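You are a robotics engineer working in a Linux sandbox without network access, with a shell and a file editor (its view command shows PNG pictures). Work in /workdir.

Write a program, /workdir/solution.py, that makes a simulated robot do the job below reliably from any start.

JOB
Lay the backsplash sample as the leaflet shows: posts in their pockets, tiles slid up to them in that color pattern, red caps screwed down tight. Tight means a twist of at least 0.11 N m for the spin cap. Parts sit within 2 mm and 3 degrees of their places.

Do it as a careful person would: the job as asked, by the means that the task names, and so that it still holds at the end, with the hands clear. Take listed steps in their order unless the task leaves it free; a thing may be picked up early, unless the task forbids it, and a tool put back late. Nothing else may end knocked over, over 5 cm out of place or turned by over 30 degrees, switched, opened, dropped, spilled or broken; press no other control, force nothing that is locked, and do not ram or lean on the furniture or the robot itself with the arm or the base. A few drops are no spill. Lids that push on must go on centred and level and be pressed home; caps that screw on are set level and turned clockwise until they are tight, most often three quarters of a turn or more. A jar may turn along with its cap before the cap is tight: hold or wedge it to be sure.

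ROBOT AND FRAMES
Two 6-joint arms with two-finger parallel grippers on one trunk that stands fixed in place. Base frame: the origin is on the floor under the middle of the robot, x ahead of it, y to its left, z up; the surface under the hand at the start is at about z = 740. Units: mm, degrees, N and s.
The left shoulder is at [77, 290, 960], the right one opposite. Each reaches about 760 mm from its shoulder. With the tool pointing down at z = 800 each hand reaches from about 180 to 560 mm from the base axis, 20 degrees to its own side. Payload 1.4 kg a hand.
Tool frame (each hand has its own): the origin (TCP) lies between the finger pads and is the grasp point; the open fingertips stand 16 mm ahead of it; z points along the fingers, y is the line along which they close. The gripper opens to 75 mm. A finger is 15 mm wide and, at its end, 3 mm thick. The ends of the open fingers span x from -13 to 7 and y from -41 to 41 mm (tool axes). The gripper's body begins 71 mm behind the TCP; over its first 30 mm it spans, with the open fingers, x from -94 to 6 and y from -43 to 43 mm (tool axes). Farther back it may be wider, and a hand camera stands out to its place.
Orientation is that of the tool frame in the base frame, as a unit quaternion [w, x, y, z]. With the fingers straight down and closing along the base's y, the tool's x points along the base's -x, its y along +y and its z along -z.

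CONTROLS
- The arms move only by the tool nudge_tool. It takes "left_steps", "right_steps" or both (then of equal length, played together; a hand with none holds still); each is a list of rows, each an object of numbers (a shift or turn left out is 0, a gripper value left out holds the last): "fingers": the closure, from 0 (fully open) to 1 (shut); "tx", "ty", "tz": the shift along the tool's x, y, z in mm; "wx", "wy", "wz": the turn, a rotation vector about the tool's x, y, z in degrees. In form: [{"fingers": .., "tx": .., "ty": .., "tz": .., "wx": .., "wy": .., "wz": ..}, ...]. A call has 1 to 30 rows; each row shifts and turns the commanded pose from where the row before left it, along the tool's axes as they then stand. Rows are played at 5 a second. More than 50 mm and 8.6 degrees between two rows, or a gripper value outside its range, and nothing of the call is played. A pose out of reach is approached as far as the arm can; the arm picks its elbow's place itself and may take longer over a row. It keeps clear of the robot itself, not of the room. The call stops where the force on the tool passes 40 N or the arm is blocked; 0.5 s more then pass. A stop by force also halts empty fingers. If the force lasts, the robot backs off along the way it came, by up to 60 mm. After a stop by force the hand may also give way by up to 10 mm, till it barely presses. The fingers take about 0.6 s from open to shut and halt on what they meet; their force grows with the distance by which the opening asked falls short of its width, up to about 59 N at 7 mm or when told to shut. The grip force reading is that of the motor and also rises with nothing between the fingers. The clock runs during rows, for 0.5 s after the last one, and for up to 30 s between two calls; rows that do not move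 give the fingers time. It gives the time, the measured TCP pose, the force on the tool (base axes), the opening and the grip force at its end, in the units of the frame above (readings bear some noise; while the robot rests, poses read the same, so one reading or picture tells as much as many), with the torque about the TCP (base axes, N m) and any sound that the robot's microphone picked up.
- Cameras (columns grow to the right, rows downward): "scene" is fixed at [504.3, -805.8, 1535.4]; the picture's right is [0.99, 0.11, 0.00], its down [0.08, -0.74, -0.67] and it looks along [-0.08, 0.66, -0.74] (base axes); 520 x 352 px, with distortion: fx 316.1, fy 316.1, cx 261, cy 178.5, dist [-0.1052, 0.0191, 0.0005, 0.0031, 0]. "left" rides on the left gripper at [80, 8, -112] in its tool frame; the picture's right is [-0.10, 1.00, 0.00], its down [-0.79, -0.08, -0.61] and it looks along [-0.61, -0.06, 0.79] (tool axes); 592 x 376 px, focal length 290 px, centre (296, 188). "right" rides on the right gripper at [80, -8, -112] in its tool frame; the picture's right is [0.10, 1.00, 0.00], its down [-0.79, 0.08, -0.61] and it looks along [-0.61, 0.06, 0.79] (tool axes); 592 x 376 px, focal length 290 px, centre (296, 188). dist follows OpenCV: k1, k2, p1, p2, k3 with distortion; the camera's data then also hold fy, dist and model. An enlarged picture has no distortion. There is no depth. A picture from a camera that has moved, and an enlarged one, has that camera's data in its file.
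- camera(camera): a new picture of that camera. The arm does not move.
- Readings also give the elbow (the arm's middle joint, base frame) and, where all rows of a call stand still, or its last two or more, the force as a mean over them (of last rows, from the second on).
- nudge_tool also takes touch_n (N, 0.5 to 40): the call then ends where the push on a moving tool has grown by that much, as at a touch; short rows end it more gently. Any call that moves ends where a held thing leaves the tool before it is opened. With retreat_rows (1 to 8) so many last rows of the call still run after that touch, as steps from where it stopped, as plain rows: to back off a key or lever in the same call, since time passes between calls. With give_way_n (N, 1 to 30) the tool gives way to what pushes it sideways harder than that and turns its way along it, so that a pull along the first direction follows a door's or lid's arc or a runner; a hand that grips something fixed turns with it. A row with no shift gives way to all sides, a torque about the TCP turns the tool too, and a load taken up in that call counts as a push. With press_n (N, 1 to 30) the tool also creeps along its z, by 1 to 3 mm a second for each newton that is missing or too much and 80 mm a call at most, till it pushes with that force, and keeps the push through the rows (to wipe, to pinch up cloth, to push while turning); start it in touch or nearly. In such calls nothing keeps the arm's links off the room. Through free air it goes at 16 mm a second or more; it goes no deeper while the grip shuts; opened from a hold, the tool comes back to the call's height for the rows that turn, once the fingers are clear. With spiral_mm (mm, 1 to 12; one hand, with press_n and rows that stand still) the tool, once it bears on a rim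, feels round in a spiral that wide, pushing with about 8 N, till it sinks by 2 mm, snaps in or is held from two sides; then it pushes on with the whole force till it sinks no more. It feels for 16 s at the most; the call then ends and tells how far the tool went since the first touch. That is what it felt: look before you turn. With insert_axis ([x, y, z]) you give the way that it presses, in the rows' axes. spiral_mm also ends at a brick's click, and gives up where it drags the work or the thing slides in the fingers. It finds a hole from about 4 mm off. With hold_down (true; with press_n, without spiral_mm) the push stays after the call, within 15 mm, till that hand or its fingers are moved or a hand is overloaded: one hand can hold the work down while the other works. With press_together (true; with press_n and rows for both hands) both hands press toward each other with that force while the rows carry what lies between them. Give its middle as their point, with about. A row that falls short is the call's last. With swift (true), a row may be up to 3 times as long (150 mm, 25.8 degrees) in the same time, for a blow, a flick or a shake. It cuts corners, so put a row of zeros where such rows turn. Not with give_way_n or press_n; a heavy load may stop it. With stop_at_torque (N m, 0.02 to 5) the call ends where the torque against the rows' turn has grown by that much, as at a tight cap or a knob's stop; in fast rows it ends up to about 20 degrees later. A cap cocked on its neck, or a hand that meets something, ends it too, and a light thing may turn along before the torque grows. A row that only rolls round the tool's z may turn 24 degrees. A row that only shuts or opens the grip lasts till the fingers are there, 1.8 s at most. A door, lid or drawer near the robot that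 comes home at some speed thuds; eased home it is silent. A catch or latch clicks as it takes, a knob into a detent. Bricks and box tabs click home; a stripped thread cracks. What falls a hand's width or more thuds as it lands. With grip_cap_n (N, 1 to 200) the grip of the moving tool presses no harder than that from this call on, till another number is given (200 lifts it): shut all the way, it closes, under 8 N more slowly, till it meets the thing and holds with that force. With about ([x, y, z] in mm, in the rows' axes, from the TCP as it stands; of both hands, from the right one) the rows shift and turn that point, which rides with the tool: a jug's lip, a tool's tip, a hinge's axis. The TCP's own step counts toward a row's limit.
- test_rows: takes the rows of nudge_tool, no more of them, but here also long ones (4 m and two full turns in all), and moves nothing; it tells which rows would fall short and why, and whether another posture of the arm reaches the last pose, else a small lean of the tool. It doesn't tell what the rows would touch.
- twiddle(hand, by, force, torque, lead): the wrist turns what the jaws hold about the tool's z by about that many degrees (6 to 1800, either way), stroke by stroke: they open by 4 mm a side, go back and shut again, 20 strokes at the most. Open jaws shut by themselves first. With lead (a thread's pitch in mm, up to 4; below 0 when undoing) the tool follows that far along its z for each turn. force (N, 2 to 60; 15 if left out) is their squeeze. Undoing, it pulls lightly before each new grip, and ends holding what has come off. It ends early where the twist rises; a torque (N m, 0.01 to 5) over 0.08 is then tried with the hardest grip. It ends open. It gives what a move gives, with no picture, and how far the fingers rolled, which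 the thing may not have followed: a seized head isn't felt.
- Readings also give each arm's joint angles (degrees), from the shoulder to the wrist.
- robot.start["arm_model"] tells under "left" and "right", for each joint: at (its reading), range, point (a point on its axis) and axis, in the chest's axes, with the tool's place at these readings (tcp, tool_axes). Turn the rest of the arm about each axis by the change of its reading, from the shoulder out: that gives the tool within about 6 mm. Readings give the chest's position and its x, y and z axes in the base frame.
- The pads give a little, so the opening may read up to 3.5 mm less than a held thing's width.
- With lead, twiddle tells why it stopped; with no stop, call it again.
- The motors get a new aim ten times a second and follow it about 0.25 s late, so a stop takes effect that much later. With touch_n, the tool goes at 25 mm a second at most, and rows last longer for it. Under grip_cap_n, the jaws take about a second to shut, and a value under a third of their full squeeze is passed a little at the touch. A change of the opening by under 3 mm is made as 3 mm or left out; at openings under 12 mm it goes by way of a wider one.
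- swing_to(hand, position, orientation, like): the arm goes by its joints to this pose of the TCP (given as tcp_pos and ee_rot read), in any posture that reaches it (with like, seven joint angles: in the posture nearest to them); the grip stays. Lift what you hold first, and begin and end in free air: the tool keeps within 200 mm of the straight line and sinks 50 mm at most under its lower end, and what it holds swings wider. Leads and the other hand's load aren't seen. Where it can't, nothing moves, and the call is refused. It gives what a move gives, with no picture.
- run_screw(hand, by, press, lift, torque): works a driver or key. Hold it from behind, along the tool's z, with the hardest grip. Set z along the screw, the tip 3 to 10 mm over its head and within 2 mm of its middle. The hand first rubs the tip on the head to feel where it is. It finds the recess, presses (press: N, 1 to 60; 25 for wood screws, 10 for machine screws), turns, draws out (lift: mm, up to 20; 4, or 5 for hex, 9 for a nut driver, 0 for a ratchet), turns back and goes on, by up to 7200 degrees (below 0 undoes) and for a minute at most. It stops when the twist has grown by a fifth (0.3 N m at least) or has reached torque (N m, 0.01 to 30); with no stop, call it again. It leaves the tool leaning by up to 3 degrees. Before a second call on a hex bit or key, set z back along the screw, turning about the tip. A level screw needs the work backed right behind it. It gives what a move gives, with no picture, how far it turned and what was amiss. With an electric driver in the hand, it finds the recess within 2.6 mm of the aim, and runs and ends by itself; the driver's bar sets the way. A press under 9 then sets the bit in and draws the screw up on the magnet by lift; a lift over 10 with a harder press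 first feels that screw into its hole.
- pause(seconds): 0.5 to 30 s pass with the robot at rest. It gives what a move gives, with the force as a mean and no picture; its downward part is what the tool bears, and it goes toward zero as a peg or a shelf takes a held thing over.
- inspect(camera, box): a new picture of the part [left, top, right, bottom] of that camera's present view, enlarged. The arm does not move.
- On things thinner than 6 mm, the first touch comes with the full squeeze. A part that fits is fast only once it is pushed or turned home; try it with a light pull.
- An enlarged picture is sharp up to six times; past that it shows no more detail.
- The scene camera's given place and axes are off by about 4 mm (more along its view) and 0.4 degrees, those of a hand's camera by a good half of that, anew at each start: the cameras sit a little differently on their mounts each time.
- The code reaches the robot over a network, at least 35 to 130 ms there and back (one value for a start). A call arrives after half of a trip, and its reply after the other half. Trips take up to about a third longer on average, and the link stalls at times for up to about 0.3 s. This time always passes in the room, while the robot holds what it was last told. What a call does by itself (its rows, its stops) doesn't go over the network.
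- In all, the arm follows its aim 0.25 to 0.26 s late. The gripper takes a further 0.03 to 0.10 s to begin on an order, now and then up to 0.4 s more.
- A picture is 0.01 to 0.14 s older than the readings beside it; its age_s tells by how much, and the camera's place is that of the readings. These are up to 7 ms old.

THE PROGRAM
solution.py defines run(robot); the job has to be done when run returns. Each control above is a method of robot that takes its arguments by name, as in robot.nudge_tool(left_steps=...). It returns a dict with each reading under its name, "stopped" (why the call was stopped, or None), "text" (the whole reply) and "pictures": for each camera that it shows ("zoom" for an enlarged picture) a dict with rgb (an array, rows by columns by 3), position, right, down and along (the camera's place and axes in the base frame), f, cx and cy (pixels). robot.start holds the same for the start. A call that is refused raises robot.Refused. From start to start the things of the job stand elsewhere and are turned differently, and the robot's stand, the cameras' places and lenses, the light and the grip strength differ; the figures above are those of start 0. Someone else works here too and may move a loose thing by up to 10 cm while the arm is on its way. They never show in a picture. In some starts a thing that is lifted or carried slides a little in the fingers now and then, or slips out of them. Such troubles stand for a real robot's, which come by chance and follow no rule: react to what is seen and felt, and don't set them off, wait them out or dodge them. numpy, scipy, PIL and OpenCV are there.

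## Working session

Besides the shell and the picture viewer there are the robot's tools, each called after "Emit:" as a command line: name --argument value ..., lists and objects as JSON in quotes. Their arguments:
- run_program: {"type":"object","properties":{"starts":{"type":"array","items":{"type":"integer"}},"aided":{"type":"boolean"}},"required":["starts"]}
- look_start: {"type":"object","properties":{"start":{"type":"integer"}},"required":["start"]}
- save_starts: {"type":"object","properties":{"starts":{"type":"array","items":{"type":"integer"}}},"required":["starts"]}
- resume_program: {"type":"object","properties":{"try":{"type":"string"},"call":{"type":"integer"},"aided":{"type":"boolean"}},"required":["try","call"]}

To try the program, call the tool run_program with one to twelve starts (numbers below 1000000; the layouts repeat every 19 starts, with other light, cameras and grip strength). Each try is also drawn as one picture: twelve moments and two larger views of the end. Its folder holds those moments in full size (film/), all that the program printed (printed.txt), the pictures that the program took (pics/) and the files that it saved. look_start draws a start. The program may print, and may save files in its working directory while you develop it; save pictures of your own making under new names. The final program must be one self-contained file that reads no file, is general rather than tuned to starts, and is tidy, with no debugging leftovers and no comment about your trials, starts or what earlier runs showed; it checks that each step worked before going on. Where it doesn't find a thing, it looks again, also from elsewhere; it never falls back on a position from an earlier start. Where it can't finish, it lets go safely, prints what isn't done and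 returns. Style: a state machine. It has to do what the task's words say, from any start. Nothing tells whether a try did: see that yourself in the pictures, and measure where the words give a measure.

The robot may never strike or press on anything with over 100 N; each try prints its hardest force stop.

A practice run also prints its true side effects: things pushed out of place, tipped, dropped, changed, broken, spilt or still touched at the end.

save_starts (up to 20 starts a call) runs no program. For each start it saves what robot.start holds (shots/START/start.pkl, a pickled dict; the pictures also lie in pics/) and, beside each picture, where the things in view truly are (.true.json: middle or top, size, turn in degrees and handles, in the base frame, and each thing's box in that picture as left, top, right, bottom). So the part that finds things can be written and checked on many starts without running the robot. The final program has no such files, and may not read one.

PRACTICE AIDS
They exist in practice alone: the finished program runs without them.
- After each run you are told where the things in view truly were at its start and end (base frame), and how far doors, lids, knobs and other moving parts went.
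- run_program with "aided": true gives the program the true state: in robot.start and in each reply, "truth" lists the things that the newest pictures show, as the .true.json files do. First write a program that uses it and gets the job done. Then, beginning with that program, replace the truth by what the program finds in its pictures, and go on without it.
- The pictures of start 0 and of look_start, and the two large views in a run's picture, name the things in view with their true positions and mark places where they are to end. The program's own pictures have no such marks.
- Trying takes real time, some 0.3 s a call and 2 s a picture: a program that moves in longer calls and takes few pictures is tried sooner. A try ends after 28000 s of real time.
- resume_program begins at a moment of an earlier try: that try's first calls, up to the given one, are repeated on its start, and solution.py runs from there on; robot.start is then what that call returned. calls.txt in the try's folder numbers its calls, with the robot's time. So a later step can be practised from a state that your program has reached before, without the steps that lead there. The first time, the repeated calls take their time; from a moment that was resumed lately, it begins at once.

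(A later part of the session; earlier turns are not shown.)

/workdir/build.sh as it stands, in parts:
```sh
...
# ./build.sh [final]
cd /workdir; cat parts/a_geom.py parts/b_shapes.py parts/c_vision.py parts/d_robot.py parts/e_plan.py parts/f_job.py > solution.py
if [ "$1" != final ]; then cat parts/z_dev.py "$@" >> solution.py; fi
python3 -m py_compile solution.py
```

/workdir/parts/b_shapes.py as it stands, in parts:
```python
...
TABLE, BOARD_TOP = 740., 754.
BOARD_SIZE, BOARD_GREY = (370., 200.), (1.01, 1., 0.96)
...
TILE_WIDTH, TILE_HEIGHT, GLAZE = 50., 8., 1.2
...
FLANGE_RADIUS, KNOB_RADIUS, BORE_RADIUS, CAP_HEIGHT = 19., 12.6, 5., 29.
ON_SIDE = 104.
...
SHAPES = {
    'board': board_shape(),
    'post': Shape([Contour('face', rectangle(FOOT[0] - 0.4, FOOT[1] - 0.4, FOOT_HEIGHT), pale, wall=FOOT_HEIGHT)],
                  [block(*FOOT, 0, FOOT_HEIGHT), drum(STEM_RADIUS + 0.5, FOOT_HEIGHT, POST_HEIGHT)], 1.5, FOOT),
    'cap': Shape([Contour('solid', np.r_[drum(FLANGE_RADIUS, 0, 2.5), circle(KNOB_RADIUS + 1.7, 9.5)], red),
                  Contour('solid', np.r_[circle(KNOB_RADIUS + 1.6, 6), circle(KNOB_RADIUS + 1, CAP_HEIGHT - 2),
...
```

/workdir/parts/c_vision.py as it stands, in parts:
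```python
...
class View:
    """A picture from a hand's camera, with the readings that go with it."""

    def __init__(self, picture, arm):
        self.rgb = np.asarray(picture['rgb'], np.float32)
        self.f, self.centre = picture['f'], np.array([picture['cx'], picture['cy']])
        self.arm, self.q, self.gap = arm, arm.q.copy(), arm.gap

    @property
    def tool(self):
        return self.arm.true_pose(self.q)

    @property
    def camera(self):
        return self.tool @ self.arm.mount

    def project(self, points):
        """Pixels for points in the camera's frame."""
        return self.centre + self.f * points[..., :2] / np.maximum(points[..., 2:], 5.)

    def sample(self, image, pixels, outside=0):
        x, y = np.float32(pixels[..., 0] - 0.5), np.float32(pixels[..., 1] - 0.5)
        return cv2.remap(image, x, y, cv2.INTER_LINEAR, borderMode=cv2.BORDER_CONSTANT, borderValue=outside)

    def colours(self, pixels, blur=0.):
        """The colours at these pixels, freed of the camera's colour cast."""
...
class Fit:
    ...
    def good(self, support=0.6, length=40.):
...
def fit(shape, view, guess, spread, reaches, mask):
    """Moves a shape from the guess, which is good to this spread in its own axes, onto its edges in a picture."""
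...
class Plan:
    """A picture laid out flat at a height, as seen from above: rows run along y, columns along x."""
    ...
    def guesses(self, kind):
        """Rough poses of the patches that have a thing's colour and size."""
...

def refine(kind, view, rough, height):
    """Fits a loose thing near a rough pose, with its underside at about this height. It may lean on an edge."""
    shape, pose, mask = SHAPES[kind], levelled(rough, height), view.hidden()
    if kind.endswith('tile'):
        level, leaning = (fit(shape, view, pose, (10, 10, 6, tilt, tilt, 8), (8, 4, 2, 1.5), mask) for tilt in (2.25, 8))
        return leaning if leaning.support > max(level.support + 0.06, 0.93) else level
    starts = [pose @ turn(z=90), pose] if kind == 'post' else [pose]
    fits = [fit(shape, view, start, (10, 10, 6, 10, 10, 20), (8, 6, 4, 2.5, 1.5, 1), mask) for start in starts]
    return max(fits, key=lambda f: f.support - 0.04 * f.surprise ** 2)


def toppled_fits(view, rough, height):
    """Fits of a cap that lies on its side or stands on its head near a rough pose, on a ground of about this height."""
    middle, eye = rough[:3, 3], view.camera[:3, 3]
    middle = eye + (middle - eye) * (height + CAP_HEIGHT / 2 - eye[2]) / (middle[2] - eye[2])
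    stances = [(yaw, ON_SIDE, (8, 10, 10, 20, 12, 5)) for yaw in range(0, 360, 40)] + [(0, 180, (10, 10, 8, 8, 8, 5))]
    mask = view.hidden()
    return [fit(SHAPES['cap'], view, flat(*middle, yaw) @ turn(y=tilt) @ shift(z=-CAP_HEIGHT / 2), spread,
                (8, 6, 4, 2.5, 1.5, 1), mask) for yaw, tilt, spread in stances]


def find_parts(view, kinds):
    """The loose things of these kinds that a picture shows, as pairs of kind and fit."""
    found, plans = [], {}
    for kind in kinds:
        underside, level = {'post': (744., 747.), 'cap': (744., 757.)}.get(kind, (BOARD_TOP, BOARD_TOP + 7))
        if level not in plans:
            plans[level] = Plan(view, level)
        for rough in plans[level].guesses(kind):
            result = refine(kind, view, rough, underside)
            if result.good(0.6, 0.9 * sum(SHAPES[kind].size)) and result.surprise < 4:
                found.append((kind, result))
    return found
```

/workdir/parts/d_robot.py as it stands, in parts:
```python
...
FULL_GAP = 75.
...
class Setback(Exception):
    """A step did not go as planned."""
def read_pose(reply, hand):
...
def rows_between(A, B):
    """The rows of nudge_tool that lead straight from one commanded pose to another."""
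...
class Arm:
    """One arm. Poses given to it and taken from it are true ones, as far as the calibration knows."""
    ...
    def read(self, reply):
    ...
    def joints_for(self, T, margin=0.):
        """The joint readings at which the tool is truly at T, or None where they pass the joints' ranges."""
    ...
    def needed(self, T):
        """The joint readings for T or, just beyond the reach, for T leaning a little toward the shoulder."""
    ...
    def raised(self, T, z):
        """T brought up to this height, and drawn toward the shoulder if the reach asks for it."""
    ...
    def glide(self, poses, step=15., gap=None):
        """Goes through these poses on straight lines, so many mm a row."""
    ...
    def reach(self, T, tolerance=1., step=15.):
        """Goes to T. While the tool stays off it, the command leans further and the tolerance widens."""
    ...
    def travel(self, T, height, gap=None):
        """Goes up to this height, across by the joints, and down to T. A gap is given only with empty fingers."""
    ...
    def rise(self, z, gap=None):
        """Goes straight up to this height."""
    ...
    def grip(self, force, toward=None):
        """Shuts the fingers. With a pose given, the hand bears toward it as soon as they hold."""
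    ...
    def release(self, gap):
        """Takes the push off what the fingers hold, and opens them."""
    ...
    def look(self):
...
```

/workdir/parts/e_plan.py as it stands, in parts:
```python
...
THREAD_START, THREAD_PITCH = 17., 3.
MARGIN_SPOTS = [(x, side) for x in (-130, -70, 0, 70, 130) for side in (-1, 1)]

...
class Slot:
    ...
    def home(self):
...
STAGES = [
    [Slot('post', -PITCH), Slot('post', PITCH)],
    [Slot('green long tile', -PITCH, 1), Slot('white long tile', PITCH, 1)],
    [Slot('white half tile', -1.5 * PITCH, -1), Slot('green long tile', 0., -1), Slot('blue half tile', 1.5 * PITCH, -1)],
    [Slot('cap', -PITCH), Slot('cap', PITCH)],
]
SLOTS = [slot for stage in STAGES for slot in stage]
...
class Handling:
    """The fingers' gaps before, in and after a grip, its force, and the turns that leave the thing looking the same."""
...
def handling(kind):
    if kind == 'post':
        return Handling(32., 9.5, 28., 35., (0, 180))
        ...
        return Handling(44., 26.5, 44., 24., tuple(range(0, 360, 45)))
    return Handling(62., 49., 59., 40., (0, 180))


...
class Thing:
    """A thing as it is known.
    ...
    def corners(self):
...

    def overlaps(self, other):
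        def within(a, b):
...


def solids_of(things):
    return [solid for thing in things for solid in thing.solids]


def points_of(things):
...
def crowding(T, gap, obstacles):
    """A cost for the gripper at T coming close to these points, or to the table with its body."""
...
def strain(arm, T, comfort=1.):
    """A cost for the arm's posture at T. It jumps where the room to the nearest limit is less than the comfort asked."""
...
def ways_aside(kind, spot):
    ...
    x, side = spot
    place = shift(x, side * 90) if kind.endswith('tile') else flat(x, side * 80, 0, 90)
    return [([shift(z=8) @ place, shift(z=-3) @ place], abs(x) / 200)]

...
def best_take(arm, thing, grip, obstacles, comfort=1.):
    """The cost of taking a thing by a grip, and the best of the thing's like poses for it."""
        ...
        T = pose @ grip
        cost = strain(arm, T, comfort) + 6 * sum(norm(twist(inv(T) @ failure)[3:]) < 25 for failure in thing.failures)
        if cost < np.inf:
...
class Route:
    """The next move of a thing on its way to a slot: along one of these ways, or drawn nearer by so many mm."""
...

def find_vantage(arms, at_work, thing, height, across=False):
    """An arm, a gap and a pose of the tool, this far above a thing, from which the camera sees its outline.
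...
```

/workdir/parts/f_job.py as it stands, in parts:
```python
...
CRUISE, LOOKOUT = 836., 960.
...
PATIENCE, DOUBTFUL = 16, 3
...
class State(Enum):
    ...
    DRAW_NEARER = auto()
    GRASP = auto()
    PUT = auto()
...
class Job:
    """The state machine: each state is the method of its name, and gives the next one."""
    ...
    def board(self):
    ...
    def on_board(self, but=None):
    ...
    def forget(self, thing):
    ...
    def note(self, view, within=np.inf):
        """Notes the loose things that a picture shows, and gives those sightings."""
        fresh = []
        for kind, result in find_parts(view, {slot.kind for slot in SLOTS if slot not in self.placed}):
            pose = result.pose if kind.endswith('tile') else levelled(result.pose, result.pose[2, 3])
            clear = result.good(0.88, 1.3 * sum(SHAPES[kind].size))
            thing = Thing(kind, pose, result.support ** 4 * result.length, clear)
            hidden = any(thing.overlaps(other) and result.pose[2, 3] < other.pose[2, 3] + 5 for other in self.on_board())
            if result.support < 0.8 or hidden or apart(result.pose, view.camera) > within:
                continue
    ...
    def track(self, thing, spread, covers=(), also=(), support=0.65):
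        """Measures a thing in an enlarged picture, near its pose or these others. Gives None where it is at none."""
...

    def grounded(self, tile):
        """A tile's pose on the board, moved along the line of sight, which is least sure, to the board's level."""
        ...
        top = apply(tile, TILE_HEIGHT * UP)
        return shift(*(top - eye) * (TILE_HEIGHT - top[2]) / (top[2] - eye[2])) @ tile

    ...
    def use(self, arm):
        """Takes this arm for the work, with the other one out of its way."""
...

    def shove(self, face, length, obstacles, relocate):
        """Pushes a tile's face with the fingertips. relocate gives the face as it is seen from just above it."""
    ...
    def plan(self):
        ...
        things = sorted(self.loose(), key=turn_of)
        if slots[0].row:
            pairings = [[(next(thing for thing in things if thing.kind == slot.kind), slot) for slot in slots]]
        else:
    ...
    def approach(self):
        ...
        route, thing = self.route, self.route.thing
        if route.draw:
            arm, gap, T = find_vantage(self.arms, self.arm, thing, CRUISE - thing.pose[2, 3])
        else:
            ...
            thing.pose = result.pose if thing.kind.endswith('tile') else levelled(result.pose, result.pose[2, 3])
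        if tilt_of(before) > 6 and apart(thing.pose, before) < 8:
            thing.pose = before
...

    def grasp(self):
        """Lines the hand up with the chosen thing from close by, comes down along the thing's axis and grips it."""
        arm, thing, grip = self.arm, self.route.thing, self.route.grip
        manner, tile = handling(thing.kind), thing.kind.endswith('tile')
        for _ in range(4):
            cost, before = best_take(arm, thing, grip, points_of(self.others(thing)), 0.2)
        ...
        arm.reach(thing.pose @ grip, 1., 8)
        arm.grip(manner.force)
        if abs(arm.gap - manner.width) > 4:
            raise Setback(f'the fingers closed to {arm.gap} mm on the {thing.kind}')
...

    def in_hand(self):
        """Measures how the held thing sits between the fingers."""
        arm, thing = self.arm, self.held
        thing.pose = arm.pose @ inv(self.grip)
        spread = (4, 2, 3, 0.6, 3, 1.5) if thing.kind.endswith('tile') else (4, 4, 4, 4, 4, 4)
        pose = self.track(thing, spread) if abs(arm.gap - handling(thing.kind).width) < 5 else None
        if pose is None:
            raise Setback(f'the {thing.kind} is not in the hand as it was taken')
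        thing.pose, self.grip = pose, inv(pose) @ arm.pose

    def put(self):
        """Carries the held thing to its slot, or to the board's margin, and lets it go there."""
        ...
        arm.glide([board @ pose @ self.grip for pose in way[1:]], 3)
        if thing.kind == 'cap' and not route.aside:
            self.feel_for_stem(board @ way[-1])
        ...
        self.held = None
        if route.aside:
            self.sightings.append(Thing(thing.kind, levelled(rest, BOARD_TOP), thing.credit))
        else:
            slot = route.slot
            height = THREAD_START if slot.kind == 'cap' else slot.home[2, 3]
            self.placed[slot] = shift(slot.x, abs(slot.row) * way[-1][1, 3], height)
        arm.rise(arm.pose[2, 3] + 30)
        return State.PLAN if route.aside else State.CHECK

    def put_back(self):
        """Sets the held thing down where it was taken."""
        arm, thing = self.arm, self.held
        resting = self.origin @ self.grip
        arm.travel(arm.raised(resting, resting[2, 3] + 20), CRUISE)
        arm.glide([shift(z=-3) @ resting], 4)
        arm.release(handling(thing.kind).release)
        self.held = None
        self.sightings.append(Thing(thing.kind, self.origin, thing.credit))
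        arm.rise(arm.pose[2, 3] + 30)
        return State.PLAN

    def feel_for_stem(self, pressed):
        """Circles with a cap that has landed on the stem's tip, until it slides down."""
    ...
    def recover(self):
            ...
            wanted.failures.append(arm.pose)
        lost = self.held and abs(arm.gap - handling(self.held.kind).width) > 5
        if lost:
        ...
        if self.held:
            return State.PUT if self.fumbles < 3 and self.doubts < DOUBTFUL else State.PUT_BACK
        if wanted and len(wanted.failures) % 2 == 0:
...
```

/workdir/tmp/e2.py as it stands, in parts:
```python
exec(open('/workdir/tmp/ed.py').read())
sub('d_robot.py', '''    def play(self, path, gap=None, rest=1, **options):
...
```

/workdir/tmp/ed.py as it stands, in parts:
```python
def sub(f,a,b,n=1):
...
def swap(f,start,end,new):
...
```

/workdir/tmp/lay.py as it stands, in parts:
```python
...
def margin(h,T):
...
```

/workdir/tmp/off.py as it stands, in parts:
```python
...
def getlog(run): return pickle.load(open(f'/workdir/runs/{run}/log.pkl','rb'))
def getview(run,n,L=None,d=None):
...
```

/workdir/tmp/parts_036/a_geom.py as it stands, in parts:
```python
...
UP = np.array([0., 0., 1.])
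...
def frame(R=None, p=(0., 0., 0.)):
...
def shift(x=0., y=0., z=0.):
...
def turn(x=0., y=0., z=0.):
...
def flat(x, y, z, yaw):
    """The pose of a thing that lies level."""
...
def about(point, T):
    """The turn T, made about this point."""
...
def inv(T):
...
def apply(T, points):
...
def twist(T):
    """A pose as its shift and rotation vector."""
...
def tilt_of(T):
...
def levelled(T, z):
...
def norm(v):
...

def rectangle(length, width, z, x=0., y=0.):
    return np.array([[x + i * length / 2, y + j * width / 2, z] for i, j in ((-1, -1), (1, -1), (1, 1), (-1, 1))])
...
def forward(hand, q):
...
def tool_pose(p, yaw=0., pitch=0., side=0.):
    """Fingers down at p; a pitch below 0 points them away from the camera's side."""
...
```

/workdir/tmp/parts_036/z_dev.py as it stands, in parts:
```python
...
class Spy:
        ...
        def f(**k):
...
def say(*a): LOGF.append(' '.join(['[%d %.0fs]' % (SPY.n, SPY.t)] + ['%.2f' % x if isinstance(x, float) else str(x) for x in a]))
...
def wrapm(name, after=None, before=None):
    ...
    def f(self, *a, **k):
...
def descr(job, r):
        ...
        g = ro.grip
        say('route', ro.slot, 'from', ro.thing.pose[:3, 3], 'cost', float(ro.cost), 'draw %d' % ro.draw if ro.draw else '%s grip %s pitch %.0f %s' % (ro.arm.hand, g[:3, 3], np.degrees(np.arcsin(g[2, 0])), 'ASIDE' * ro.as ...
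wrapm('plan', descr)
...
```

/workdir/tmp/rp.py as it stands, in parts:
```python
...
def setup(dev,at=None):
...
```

```bash
cd /workdir; python3 - <<'E'
exec(open('/workdir/tmp/ed.py').read())
swap('c_vision.py','def refine(',None,'''def refine(kind, view, rough, height):
    """Fits a loose thing near a rough pose, on a ground of about this height.

    A tile may lean on an edge, and a cap may lie on its side or stand on its head.
    """
    shape, pose, mask = SHAPES[kind], levelled(rough, height), view.hidden()
    if kind.endswith('tile'):
        level, leaning = (fit(shape, view, pose, (10, 10, 6, tilt, tilt, 8), (8, 4, 2, 1.5), mask) for tilt in (2.25, 8))
        return leaning if leaning.support > max(level.support + 0.06, 0.93) else level

    def best(starts, weight):
        fits = [fit(shape, view, start, spread, (8, 6, 4, 2.5, 1.5, 1), mask) for start, spread in starts]
        return max(fits, key=lambda f: f.support - weight * f.surprise ** 2)

    yaws = (90, 0) if kind == 'post' else (0,)
    upright = best([(pose @ turn(z=yaw), (10, 10, 6, 10, 10, 20)) for yaw in yaws], 0.04)
    if kind == 'cap' and upright.support < 0.9:
        stances = [(yaw, ON_SIDE, (8, 10, 10, 20, 12, 5)) for yaw in range(0, 360, 40)] + [(0, 180, (10, 10, 8, 8, 8, 5))]
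        toppled = best([(pose @ about(CAP_HEIGHT / 2 * UP, turn(z=yaw) @ turn(y=tilt)), spread)
                        for yaw, tilt, spread in stances], 0.015)
        if toppled.support > upright.support + 0.1:
            return toppled
    return upright


def find_parts(view, kinds, board):
    """The loose things of these kinds that a picture shows, as pairs of kind and fit."""
    found, plans, eye = [], {}, view.camera[:3, 3]
    for kind in kinds:
        ground, level = {'post': (744., 747.), 'cap': (744., 757.)}.get(kind, (BOARD_TOP, BOARD_TOP + 7))
        if level not in plans:
            plans[level] = Plan(view, level)
        for rough in plans[level].guesses(kind):
            higher = along_sight(eye, rough[:3, 3], BOARD_TOP + 4 + level - ground)
            if kind == 'cap' and np.all(abs(apply(inv(board), higher)[:2]) < np.array(BOARD_SIZE) / 2):
                result = refine(kind, view, frame(p=higher), BOARD_TOP + 4)
            else:
                result = refine(kind, view, rough, ground)
            if result.good(0.6, 0.9 * sum(SHAPES[kind].size)) and result.surprise < 4:
                found.append((kind, result))
    return found
''')
sub('a_geom.py','''def rectangle(''','''def along_sight(eye, point, z):
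    """The point at this height which lies on the line from an eye through a point."""
    return eye + (point - eye) * (z - eye[2]) / (point[2] - eye[2])


def rectangle(''')
sub('f_job.py','''        return shift(*(top - eye) * (TILE_HEIGHT - top[2]) / (top[2] - eye[2])) @ tile''','''        return shift(*along_sight(eye, top, TILE_HEIGHT) - top) @ tile''')
# ---- plan
sub('e_plan.py','''    return Handling(62., 49., 59., 40., (0, 180))''','''    if kind == 'flange':
        return Handling(54., 36.5, 56., 20., ())
    return Handling(62., 49., 59., 40., (0, 180))''')
sub('e_plan.py','''    @property
    def solids(self):''','''    @property
    def toppled(self):
        return tilt_of(self.pose) > 55

    @property
    def manner(self):
        return handling('flange' if self.toppled else self.kind)

    @property
    def solids(self):''')
sub('e_plan.py','''    def overlaps(self, other):''','''    def failures_like(self, T):
        return sum(norm(twist(inv(T) @ failure)[3:]) < 25 for failure in self.failures)

    def overlaps(self, other):''')
sub('e_plan.py','''6 * sum(norm(twist(inv(T) @ failure)[3:]) < 25 for failure in thing.failures)''','''6 * thing.failures_like(T)''')
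sub('e_plan.py','''def solids_of(things):''','''def as_it_rests(kind, pose):
    """A pose from a wide picture, which tells the tilt of a standing post or cap too poorly to go by."""
    return pose if kind.endswith('tile') or Thing(kind, pose).toppled else levelled(pose, pose[2, 3])


def solids_of(things):''')
sub('e_plan.py','''def find_vantage(''','''def flange_grip(middle, yaw, lean, facing):
    """The tool's pose with the fingertips on either side of a flange's middle, leaning toward this yaw."""
    return flat(*middle, yaw) @ turn(y=lean) @ tool_pose((0, 0, 0), facing) @ shift(0.5, 0, -11)


def find_swing(arms, cap, board, others):
    """An arm, and the tool's poses to take a toppled cap by its flange and to let it go over the board's margin.

    Between the two the hand swings over so far that the cap falls onto its flange or, failing that, onto its side,
    where it can be taken again.
    """
    obstacles, gap, tilt = points_of(others), cap.manner.opening, tilt_of(cap.pose)
    yaws = range(0, 360, 30)
    headings = yaws if tilt > 165 else [np.degrees(np.arctan2(cap.pose[1, 2], cap.pose[0, 2]))]
    spots = [board @ shift(x, side * MARGIN) for x, side in MARGIN_SPOTS]
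    spots = [spot[:3, 3] for spot in spots if not any(Thing('cap', spot).overlaps(other) for other in others)]
    best = (np.inf, None)
    for arm, facing, lean in itertools.product(arms, (0, 180), (37, 30, 22, 12, 0)):
        takes = [flange_grip(apply(cap.pose, 1.3 * UP), heading, lean, facing) for heading in headings]
        costs = [strain(arm, T, 0.4) + crowding(T, gap, obstacles) + 6 * cap.failures_like(T) for T in takes]
        for back, spot, yaw in itertools.product((41, 35, 28), spots, yaws):
            left = tilt - lean - back
            cost = min(costs) + (lean + back) / 40 + max(left - 32, 0) / 3
            if cost < best[0]:
                height = 3.5 - Thing('cap', turn(y=left)).corners[:, 2].min()
                leave = flange_grip(spot + height * UP, yaw, -back, facing)
                cost += strain(arm, leave, 0.4)
            if cost < best[0] and left > 44:
                cost += strain(arm, flange_grip(spot + FLANGE_RADIUS * UP, yaw, 30, facing), 0.4)
            if cost < best[0]:
                cost += crowding(leave, gap, obstacles)
            if cost < best[0]:
                best = (cost, (arm, takes[np.argmin(costs)], leave))
    if best[1] is None:
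        raise Setback('neither arm can stand the cap up')
    return best[1]


def find_vantage(''')
sub('e_plan.py','''MARGIN_SPOTS = [''','''MARGIN = 80.
MARGIN_SPOTS = [''')
sub('e_plan.py','''shift(x, side * 90) if kind.endswith('tile') else flat(x, side * 80, 0, 90)''','''shift(x, side * (MARGIN + 10)) if kind.endswith('tile') else flat(x, side * MARGIN, 0, 90)''')
# ---- job
sub('f_job.py','''    GRASP = auto()''','''    STAND_UP = auto()
    GRASP = auto()''')
sub('f_job.py','''        for kind, result in find_parts(view, {slot.kind for slot in SLOTS if slot not in self.placed}):
            pose = result.pose if kind.endswith('tile') else levelled(result.pose, result.pose[2, 3])
            clear = result.good(0.88, 1.3 * sum(SHAPES[kind].size))
            thing = Thing(kind, pose, result.support ** 4 * result.length, clear)
            hidden = any(thing.overlaps(other) and result.pose[2, 3] < other.pose[2, 3] + 5 for other in self.on_board())
''','''        for kind, result in find_parts(view, {slot.kind for slot in SLOTS if slot not in self.placed}, self.board):
            clear = result.good(0.88, 1.3 * sum(SHAPES[kind].size))
            thing = Thing(kind, as_it_rests(kind, result.pose), result.support ** 4 * result.length, clear)
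            hidden = any(thing.overlaps(other) and (other.kind == 'cap' or thing.pose[2, 3] < other.pose[2, 3] + 5)
                         for other in self.on_board())
''')
sub('f_job.py','''        if slots[0].row:
            pairings''','''        for thing in things:
            if thing.toppled and thing.kind == slots[0].kind:
                self.route = Route(0., thing, slots[0])
                return State.APPROACH
        if slots[0].row:
            pairings''')
swap('f_job.py','''        if route.draw:
            arm, gap, T = find_vantage''','''        if tilt_of(before) > 6 and''','''        if route.arm is None:
            arm, gap, T = find_vantage(self.arms, self.arm, thing, CRUISE - thing.pose[2, 3])
        else:
            arm, gap = route.arm, thing.manner.opening
            T = arm.raised(best_take(arm, thing, route.grip, points_of(self.others(thing)))[1] @ route.grip, CRUISE)
        self.use(arm).travel(T, CRUISE, gap)
        before, was_toppled, view = thing.pose, thing.toppled, arm.look()
        if thing not in self.note(view, 280.):
            result = refine(thing.kind, view, before, thing.corners[:, 2].min())
            if not result.good(0.68, 0.5 * sum(SHAPES[thing.kind].size)):
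                print(f'No {thing.kind} is where it was seen.')
                self.sightings.remove(thing)
                self.focus = before
                return State.PLAN
            thing.pose = as_it_rests(thing.kind, result.pose)
        if thing.toppled or was_toppled:
            return State.STAND_UP if thing.toppled else State.PLAN
''')
sub('f_job.py','''    def grasp(self):''','''    def stand_up(self):
        """Takes a toppled cap by its flange, swings it toward upright and lets it down on the board's margin."""
        cap = self.route.thing
        arm, take, leave = find_swing(self.arms, cap, self.board, self.others(cap))
        self.use(arm).travel(arm.raised(take, take[2, 3] + 28), CRUISE, cap.manner.opening)
        pose = self.track(cap, (5, 5, 5, 8, 8, 1))
        if pose is None:
            raise Setback('the cap is not where it was seen')
        take, cap.pose = shift(*pose[:3, 3] - cap.pose[:3, 3]) @ take, pose
        arm.reach(shift(z=16) @ take, 2.5)
        arm.reach(take, 1., 8)
        self.seize(cap)
        arm.travel(arm.raised(leave, leave[2, 3] + 15), CRUISE)
        arm.reach(leave, 1., 6)
        self.let_down(levelled(leave @ inv(self.grip), BOARD_TOP))
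        return State.PLAN

    def grasp(self):''')
sub('f_job.py','''        manner, tile = handling(thing.kind), thing.kind.endswith('tile')
''','''        tile = thing.kind.endswith('tile')
''')
swap('f_job.py','''        arm.grip(manner.force)
        if abs(arm.gap - manner.width) > 4:''','''    def in_hand(''','''        self.seize(thing)
        if tile:
            self.vacated.append(thing.pose[:3, 3])
        return State.PUT

''')
swap('f_job.py','''    def in_hand(''','''    def put(self):''','')
sub('f_job.py','''    def shove(self, face''','''    def seize(self, thing):
        """Shuts the fingers on a thing that is between them."""
        arm = self.arm
        arm.grip(thing.manner.force)
        if abs(arm.gap - thing.manner.width) > 4:
            raise Setback(f'the fingers closed to {arm.gap} mm on the {thing.kind}')
        self.held, self.grip, self.origin, self.fumbles = thing, inv(thing.pose) @ arm.pose, thing.pose, 0
        self.forget(thing)

    def let_down(self, pose):
        """Lets the held thing go, to lie loose at this pose, and lifts the hand off it."""
        arm, thing = self.arm, self.held
        arm.release(thing.manner.release)
        self.held = None
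        self.sightings.append(Thing(thing.kind, pose, thing.credit))
        arm.rise(arm.pose[2, 3] + 30)

    def shove(self, face''')
sub('f_job.py','''    def grounded(self, tile):''','''    def in_hand(self):
        """Measures how the held thing sits between the fingers."""
        arm, thing = self.arm, self.held
        thing.pose = arm.pose @ inv(self.grip)
        spread = (4, 2, 3, 0.6, 3, 1.5) if thing.kind.endswith('tile') else (4, 4, 4, 4, 4, 4)
        pose = self.track(thing, spread) if abs(arm.gap - thing.manner.width) < 5 else None
        if pose is None:
            raise Setback(f'the {thing.kind} is not in the hand as it was taken')
        thing.pose, self.grip = pose, inv(pose) @ arm.pose

    def grounded(self, tile):''')
swap('f_job.py','''        if thing.kind == 'cap' and not route.aside:''','''    def feel_for_stem''','''        if route.aside:
            self.let_down(levelled(arm.pose @ inv(self.grip), BOARD_TOP))
            return State.PLAN
        if thing.kind == 'cap':
            self.feel_for_stem(board @ way[-1])
        arm.release(thing.manner.release)
        slot, self.held = route.slot, None
        height = THREAD_START if slot.kind == 'cap' else slot.home[2, 3]
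        self.placed[slot] = shift(slot.x, abs(slot.row) * way[-1][1, 3], height)
        arm.rise(arm.pose[2, 3] + 30)
        return State.CHECK

    def put_back(self):
        """Sets the held thing down where it was taken."""
        arm, resting = self.arm, self.origin @ self.grip
        arm.travel(arm.raised(resting, resting[2, 3] + 20), CRUISE)
        arm.glide([shift(z=-3) @ resting], 4)
        self.let_down(self.origin)
        return State.PLAN

''')
sub('f_job.py','''abs(arm.gap - handling(self.held.kind).width) > 5''','''abs(arm.gap - self.held.manner.width) > 5''')
sub('f_job.py','''            return State.PUT if self.fumbles < 3 and self.doubts < DOUBTFUL else State.PUT_BACK''','''            return State.PUT if self.fumbles < 3 and self.doubts < DOUBTFUL and not self.held.toppled else State.PUT_BACK''')
sub('z_dev.py',"""'draw %d' % ro.draw if ro.draw else""","""'draw %d' % ro.draw if ro.arm is None else""")
E
cat > exp/topple.py <<'E'

# experiment: only the caps, dropped on purpose over and over
RNG = np.random.default_rng(); ARMED = []; ROUNDS = 4; COUNT = Counter()
del STAGES[:3]
def cap_truth(robot):
    return [(t['centre'], t.get('tilt')) for t in robot.camera(camera='scene').get('truth', []) if t['name'] == 'spin cap']
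_put = Job.put
def _dput(self):
    if self.fumbles: return _put(self)
    if COUNT['drops'] >= ROUNDS:
        self.put_back(); return State.FINISH
    COUNT['drops'] += 1; ARMED.append(1); self.tries = 0
    arm = self.arm; T = arm.pose
    goal = shift(*(0.6 * (self.board[:3, 3] - T[:3, 3]) * (1, 1, 0))) @ T
    try: arm.needed(arm.raised(goal, CRUISE))
    except Setback: goal = shift(z=1) @ T
    arm.travel(arm.raised(goal, CRUISE), CRUISE)
Job.put = _dput
_play = Arm.play
def _dplay(self, path, gap=None, wait=0, rest=1, **options):
    if not ARMED: return _play(self, path, gap, wait, rest, **options)
    ARMED.pop(); rows = []
    for q in path:
        goal = forward(self.hand, q); rows += rows_between(self.aim, goal); self.aim = goal
    k = min(int(RNG.integers(4, max(5, min(len(rows) - 2, 27)))), len(rows) - 1)
    rows = rows[:k + 2]; rows[k] = dict(rows[k], fingers=float(np.clip(1 - (self.gap + 14) / FULL_GAP, 0, 1)))
    self.read(self.robot.nudge_tool(**{self.hand + '_steps': rows})); self.aim = read_pose(self.reply, self.hand)
    self.robot.pause(seconds=2)
    print('DROP', np.int32(self.pose[:3, 3]), cap_truth(self.robot))
    raise Setback('dropped on purpose')
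Arm.play = _dplay
_pr2 = print
def print(*a):
    if any(w in str(a[0]) for w in ('on purpose', 'left the hand', 'Not done')): say('>>', *a)
    else: _pr2(*a)
_fsw = find_swing
def find_swing(arms, cap, *a):
    r = _fsw(arms, cap, *a); print('swing', r[0].hand, 'cap', np.int32(cap.pose[:3, 3]), 'tilt %.0f' % tilt_of(cap.pose), 'leans %.0f %.0f' % (180 - tilt_of(r[1]), 180 - tilt_of(r[2]))); return r
wrapm('stand_up', lambda j, r: print('STOOD', cap_truth(j.robot)))
def report(truth): pass
E
./build.sh exp/topple.py; awk 'length>124' parts/[a-f]*; cat > tmp/t93.py <<'E'
from rp import *
import time
for run,n in (('032_start155',497),('032_start157',435),('032_start162',569)):
    cal,arms=setup(run);L=getlog(run);v=getview(run,n,L);B=cal.board
    F=find_parts(v,{'cap'},B);print([(k,f.pose[:3,3],tilt_of(f.pose),f.support) for k,f in F])
    others=[Thing(s.kind,B@s.home) for s in SLOTS if s.kind!='cap'];t=time.time()
    a,take,leave=find_swing(list(arms.values()),Thing('cap',F[0][1].pose),B,others)
    print(a.hand,take[:3,3],180-tilt_of(take),a.joints_for(take),apply(inv(B),leave[:3,3]),180-tilt_of(leave),a.joints_for(leave),'left',tilt_of(leave@inv(take)@F[0][1].pose),time.time()-t)
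E
cd tmp; python3 t93.py
```

```text
            if slot.row and yaw < 3 and tilt < 6 and abs(dx) + max(dz, 0) < (min(3 + self.misfits[slot], 6) if at_entry else 7):
[('cap', array([330.6 ,  57.2 , 757.17]), np.float64(96.32086174072401), np.float64(0.8429752066115702))]
left [327.47  64.9  765.51] 37.0 [-35.88  23.91 138.1  -16.74 -20.3  -29.11] [ 1.65 75.57 23.32] 28.0 [-56.02  64.13  59.78  55.23 -29.87  82.42] left 31.32086174072404 0.10269761085510254
[('cap', array([343.03,  41.6 , 771.57]), np.float64(175.7088948477121), np.float64(0.981651376146789))]
right [337.68  44.8  779.36] 37.0 [ 65.95  58.34  79.41  50.64 -37.27  81.01] [-133.59   86.69   30.7 ] 41.0 [-14.98   4.82 161.11 -17.38  27.2   36.29] left 101.31240922419799 0.24824190139770508
[('cap', array([ 481.05, -350.03,  769.57]), np.float64(105.39921070794693), np.float64(0.9669421487603306))]
right [ 484.56 -346.61  779.61] 21.99999999999997 [  3.46  73.33  40.71  81.14 -16.33  35.83] [-129.82  -72.41   24.29] 41.0 [ 6.84 49.77 87.9  -1.36 -6.06 -8.16] left 42.39921070794694 0.032193660736083984
```

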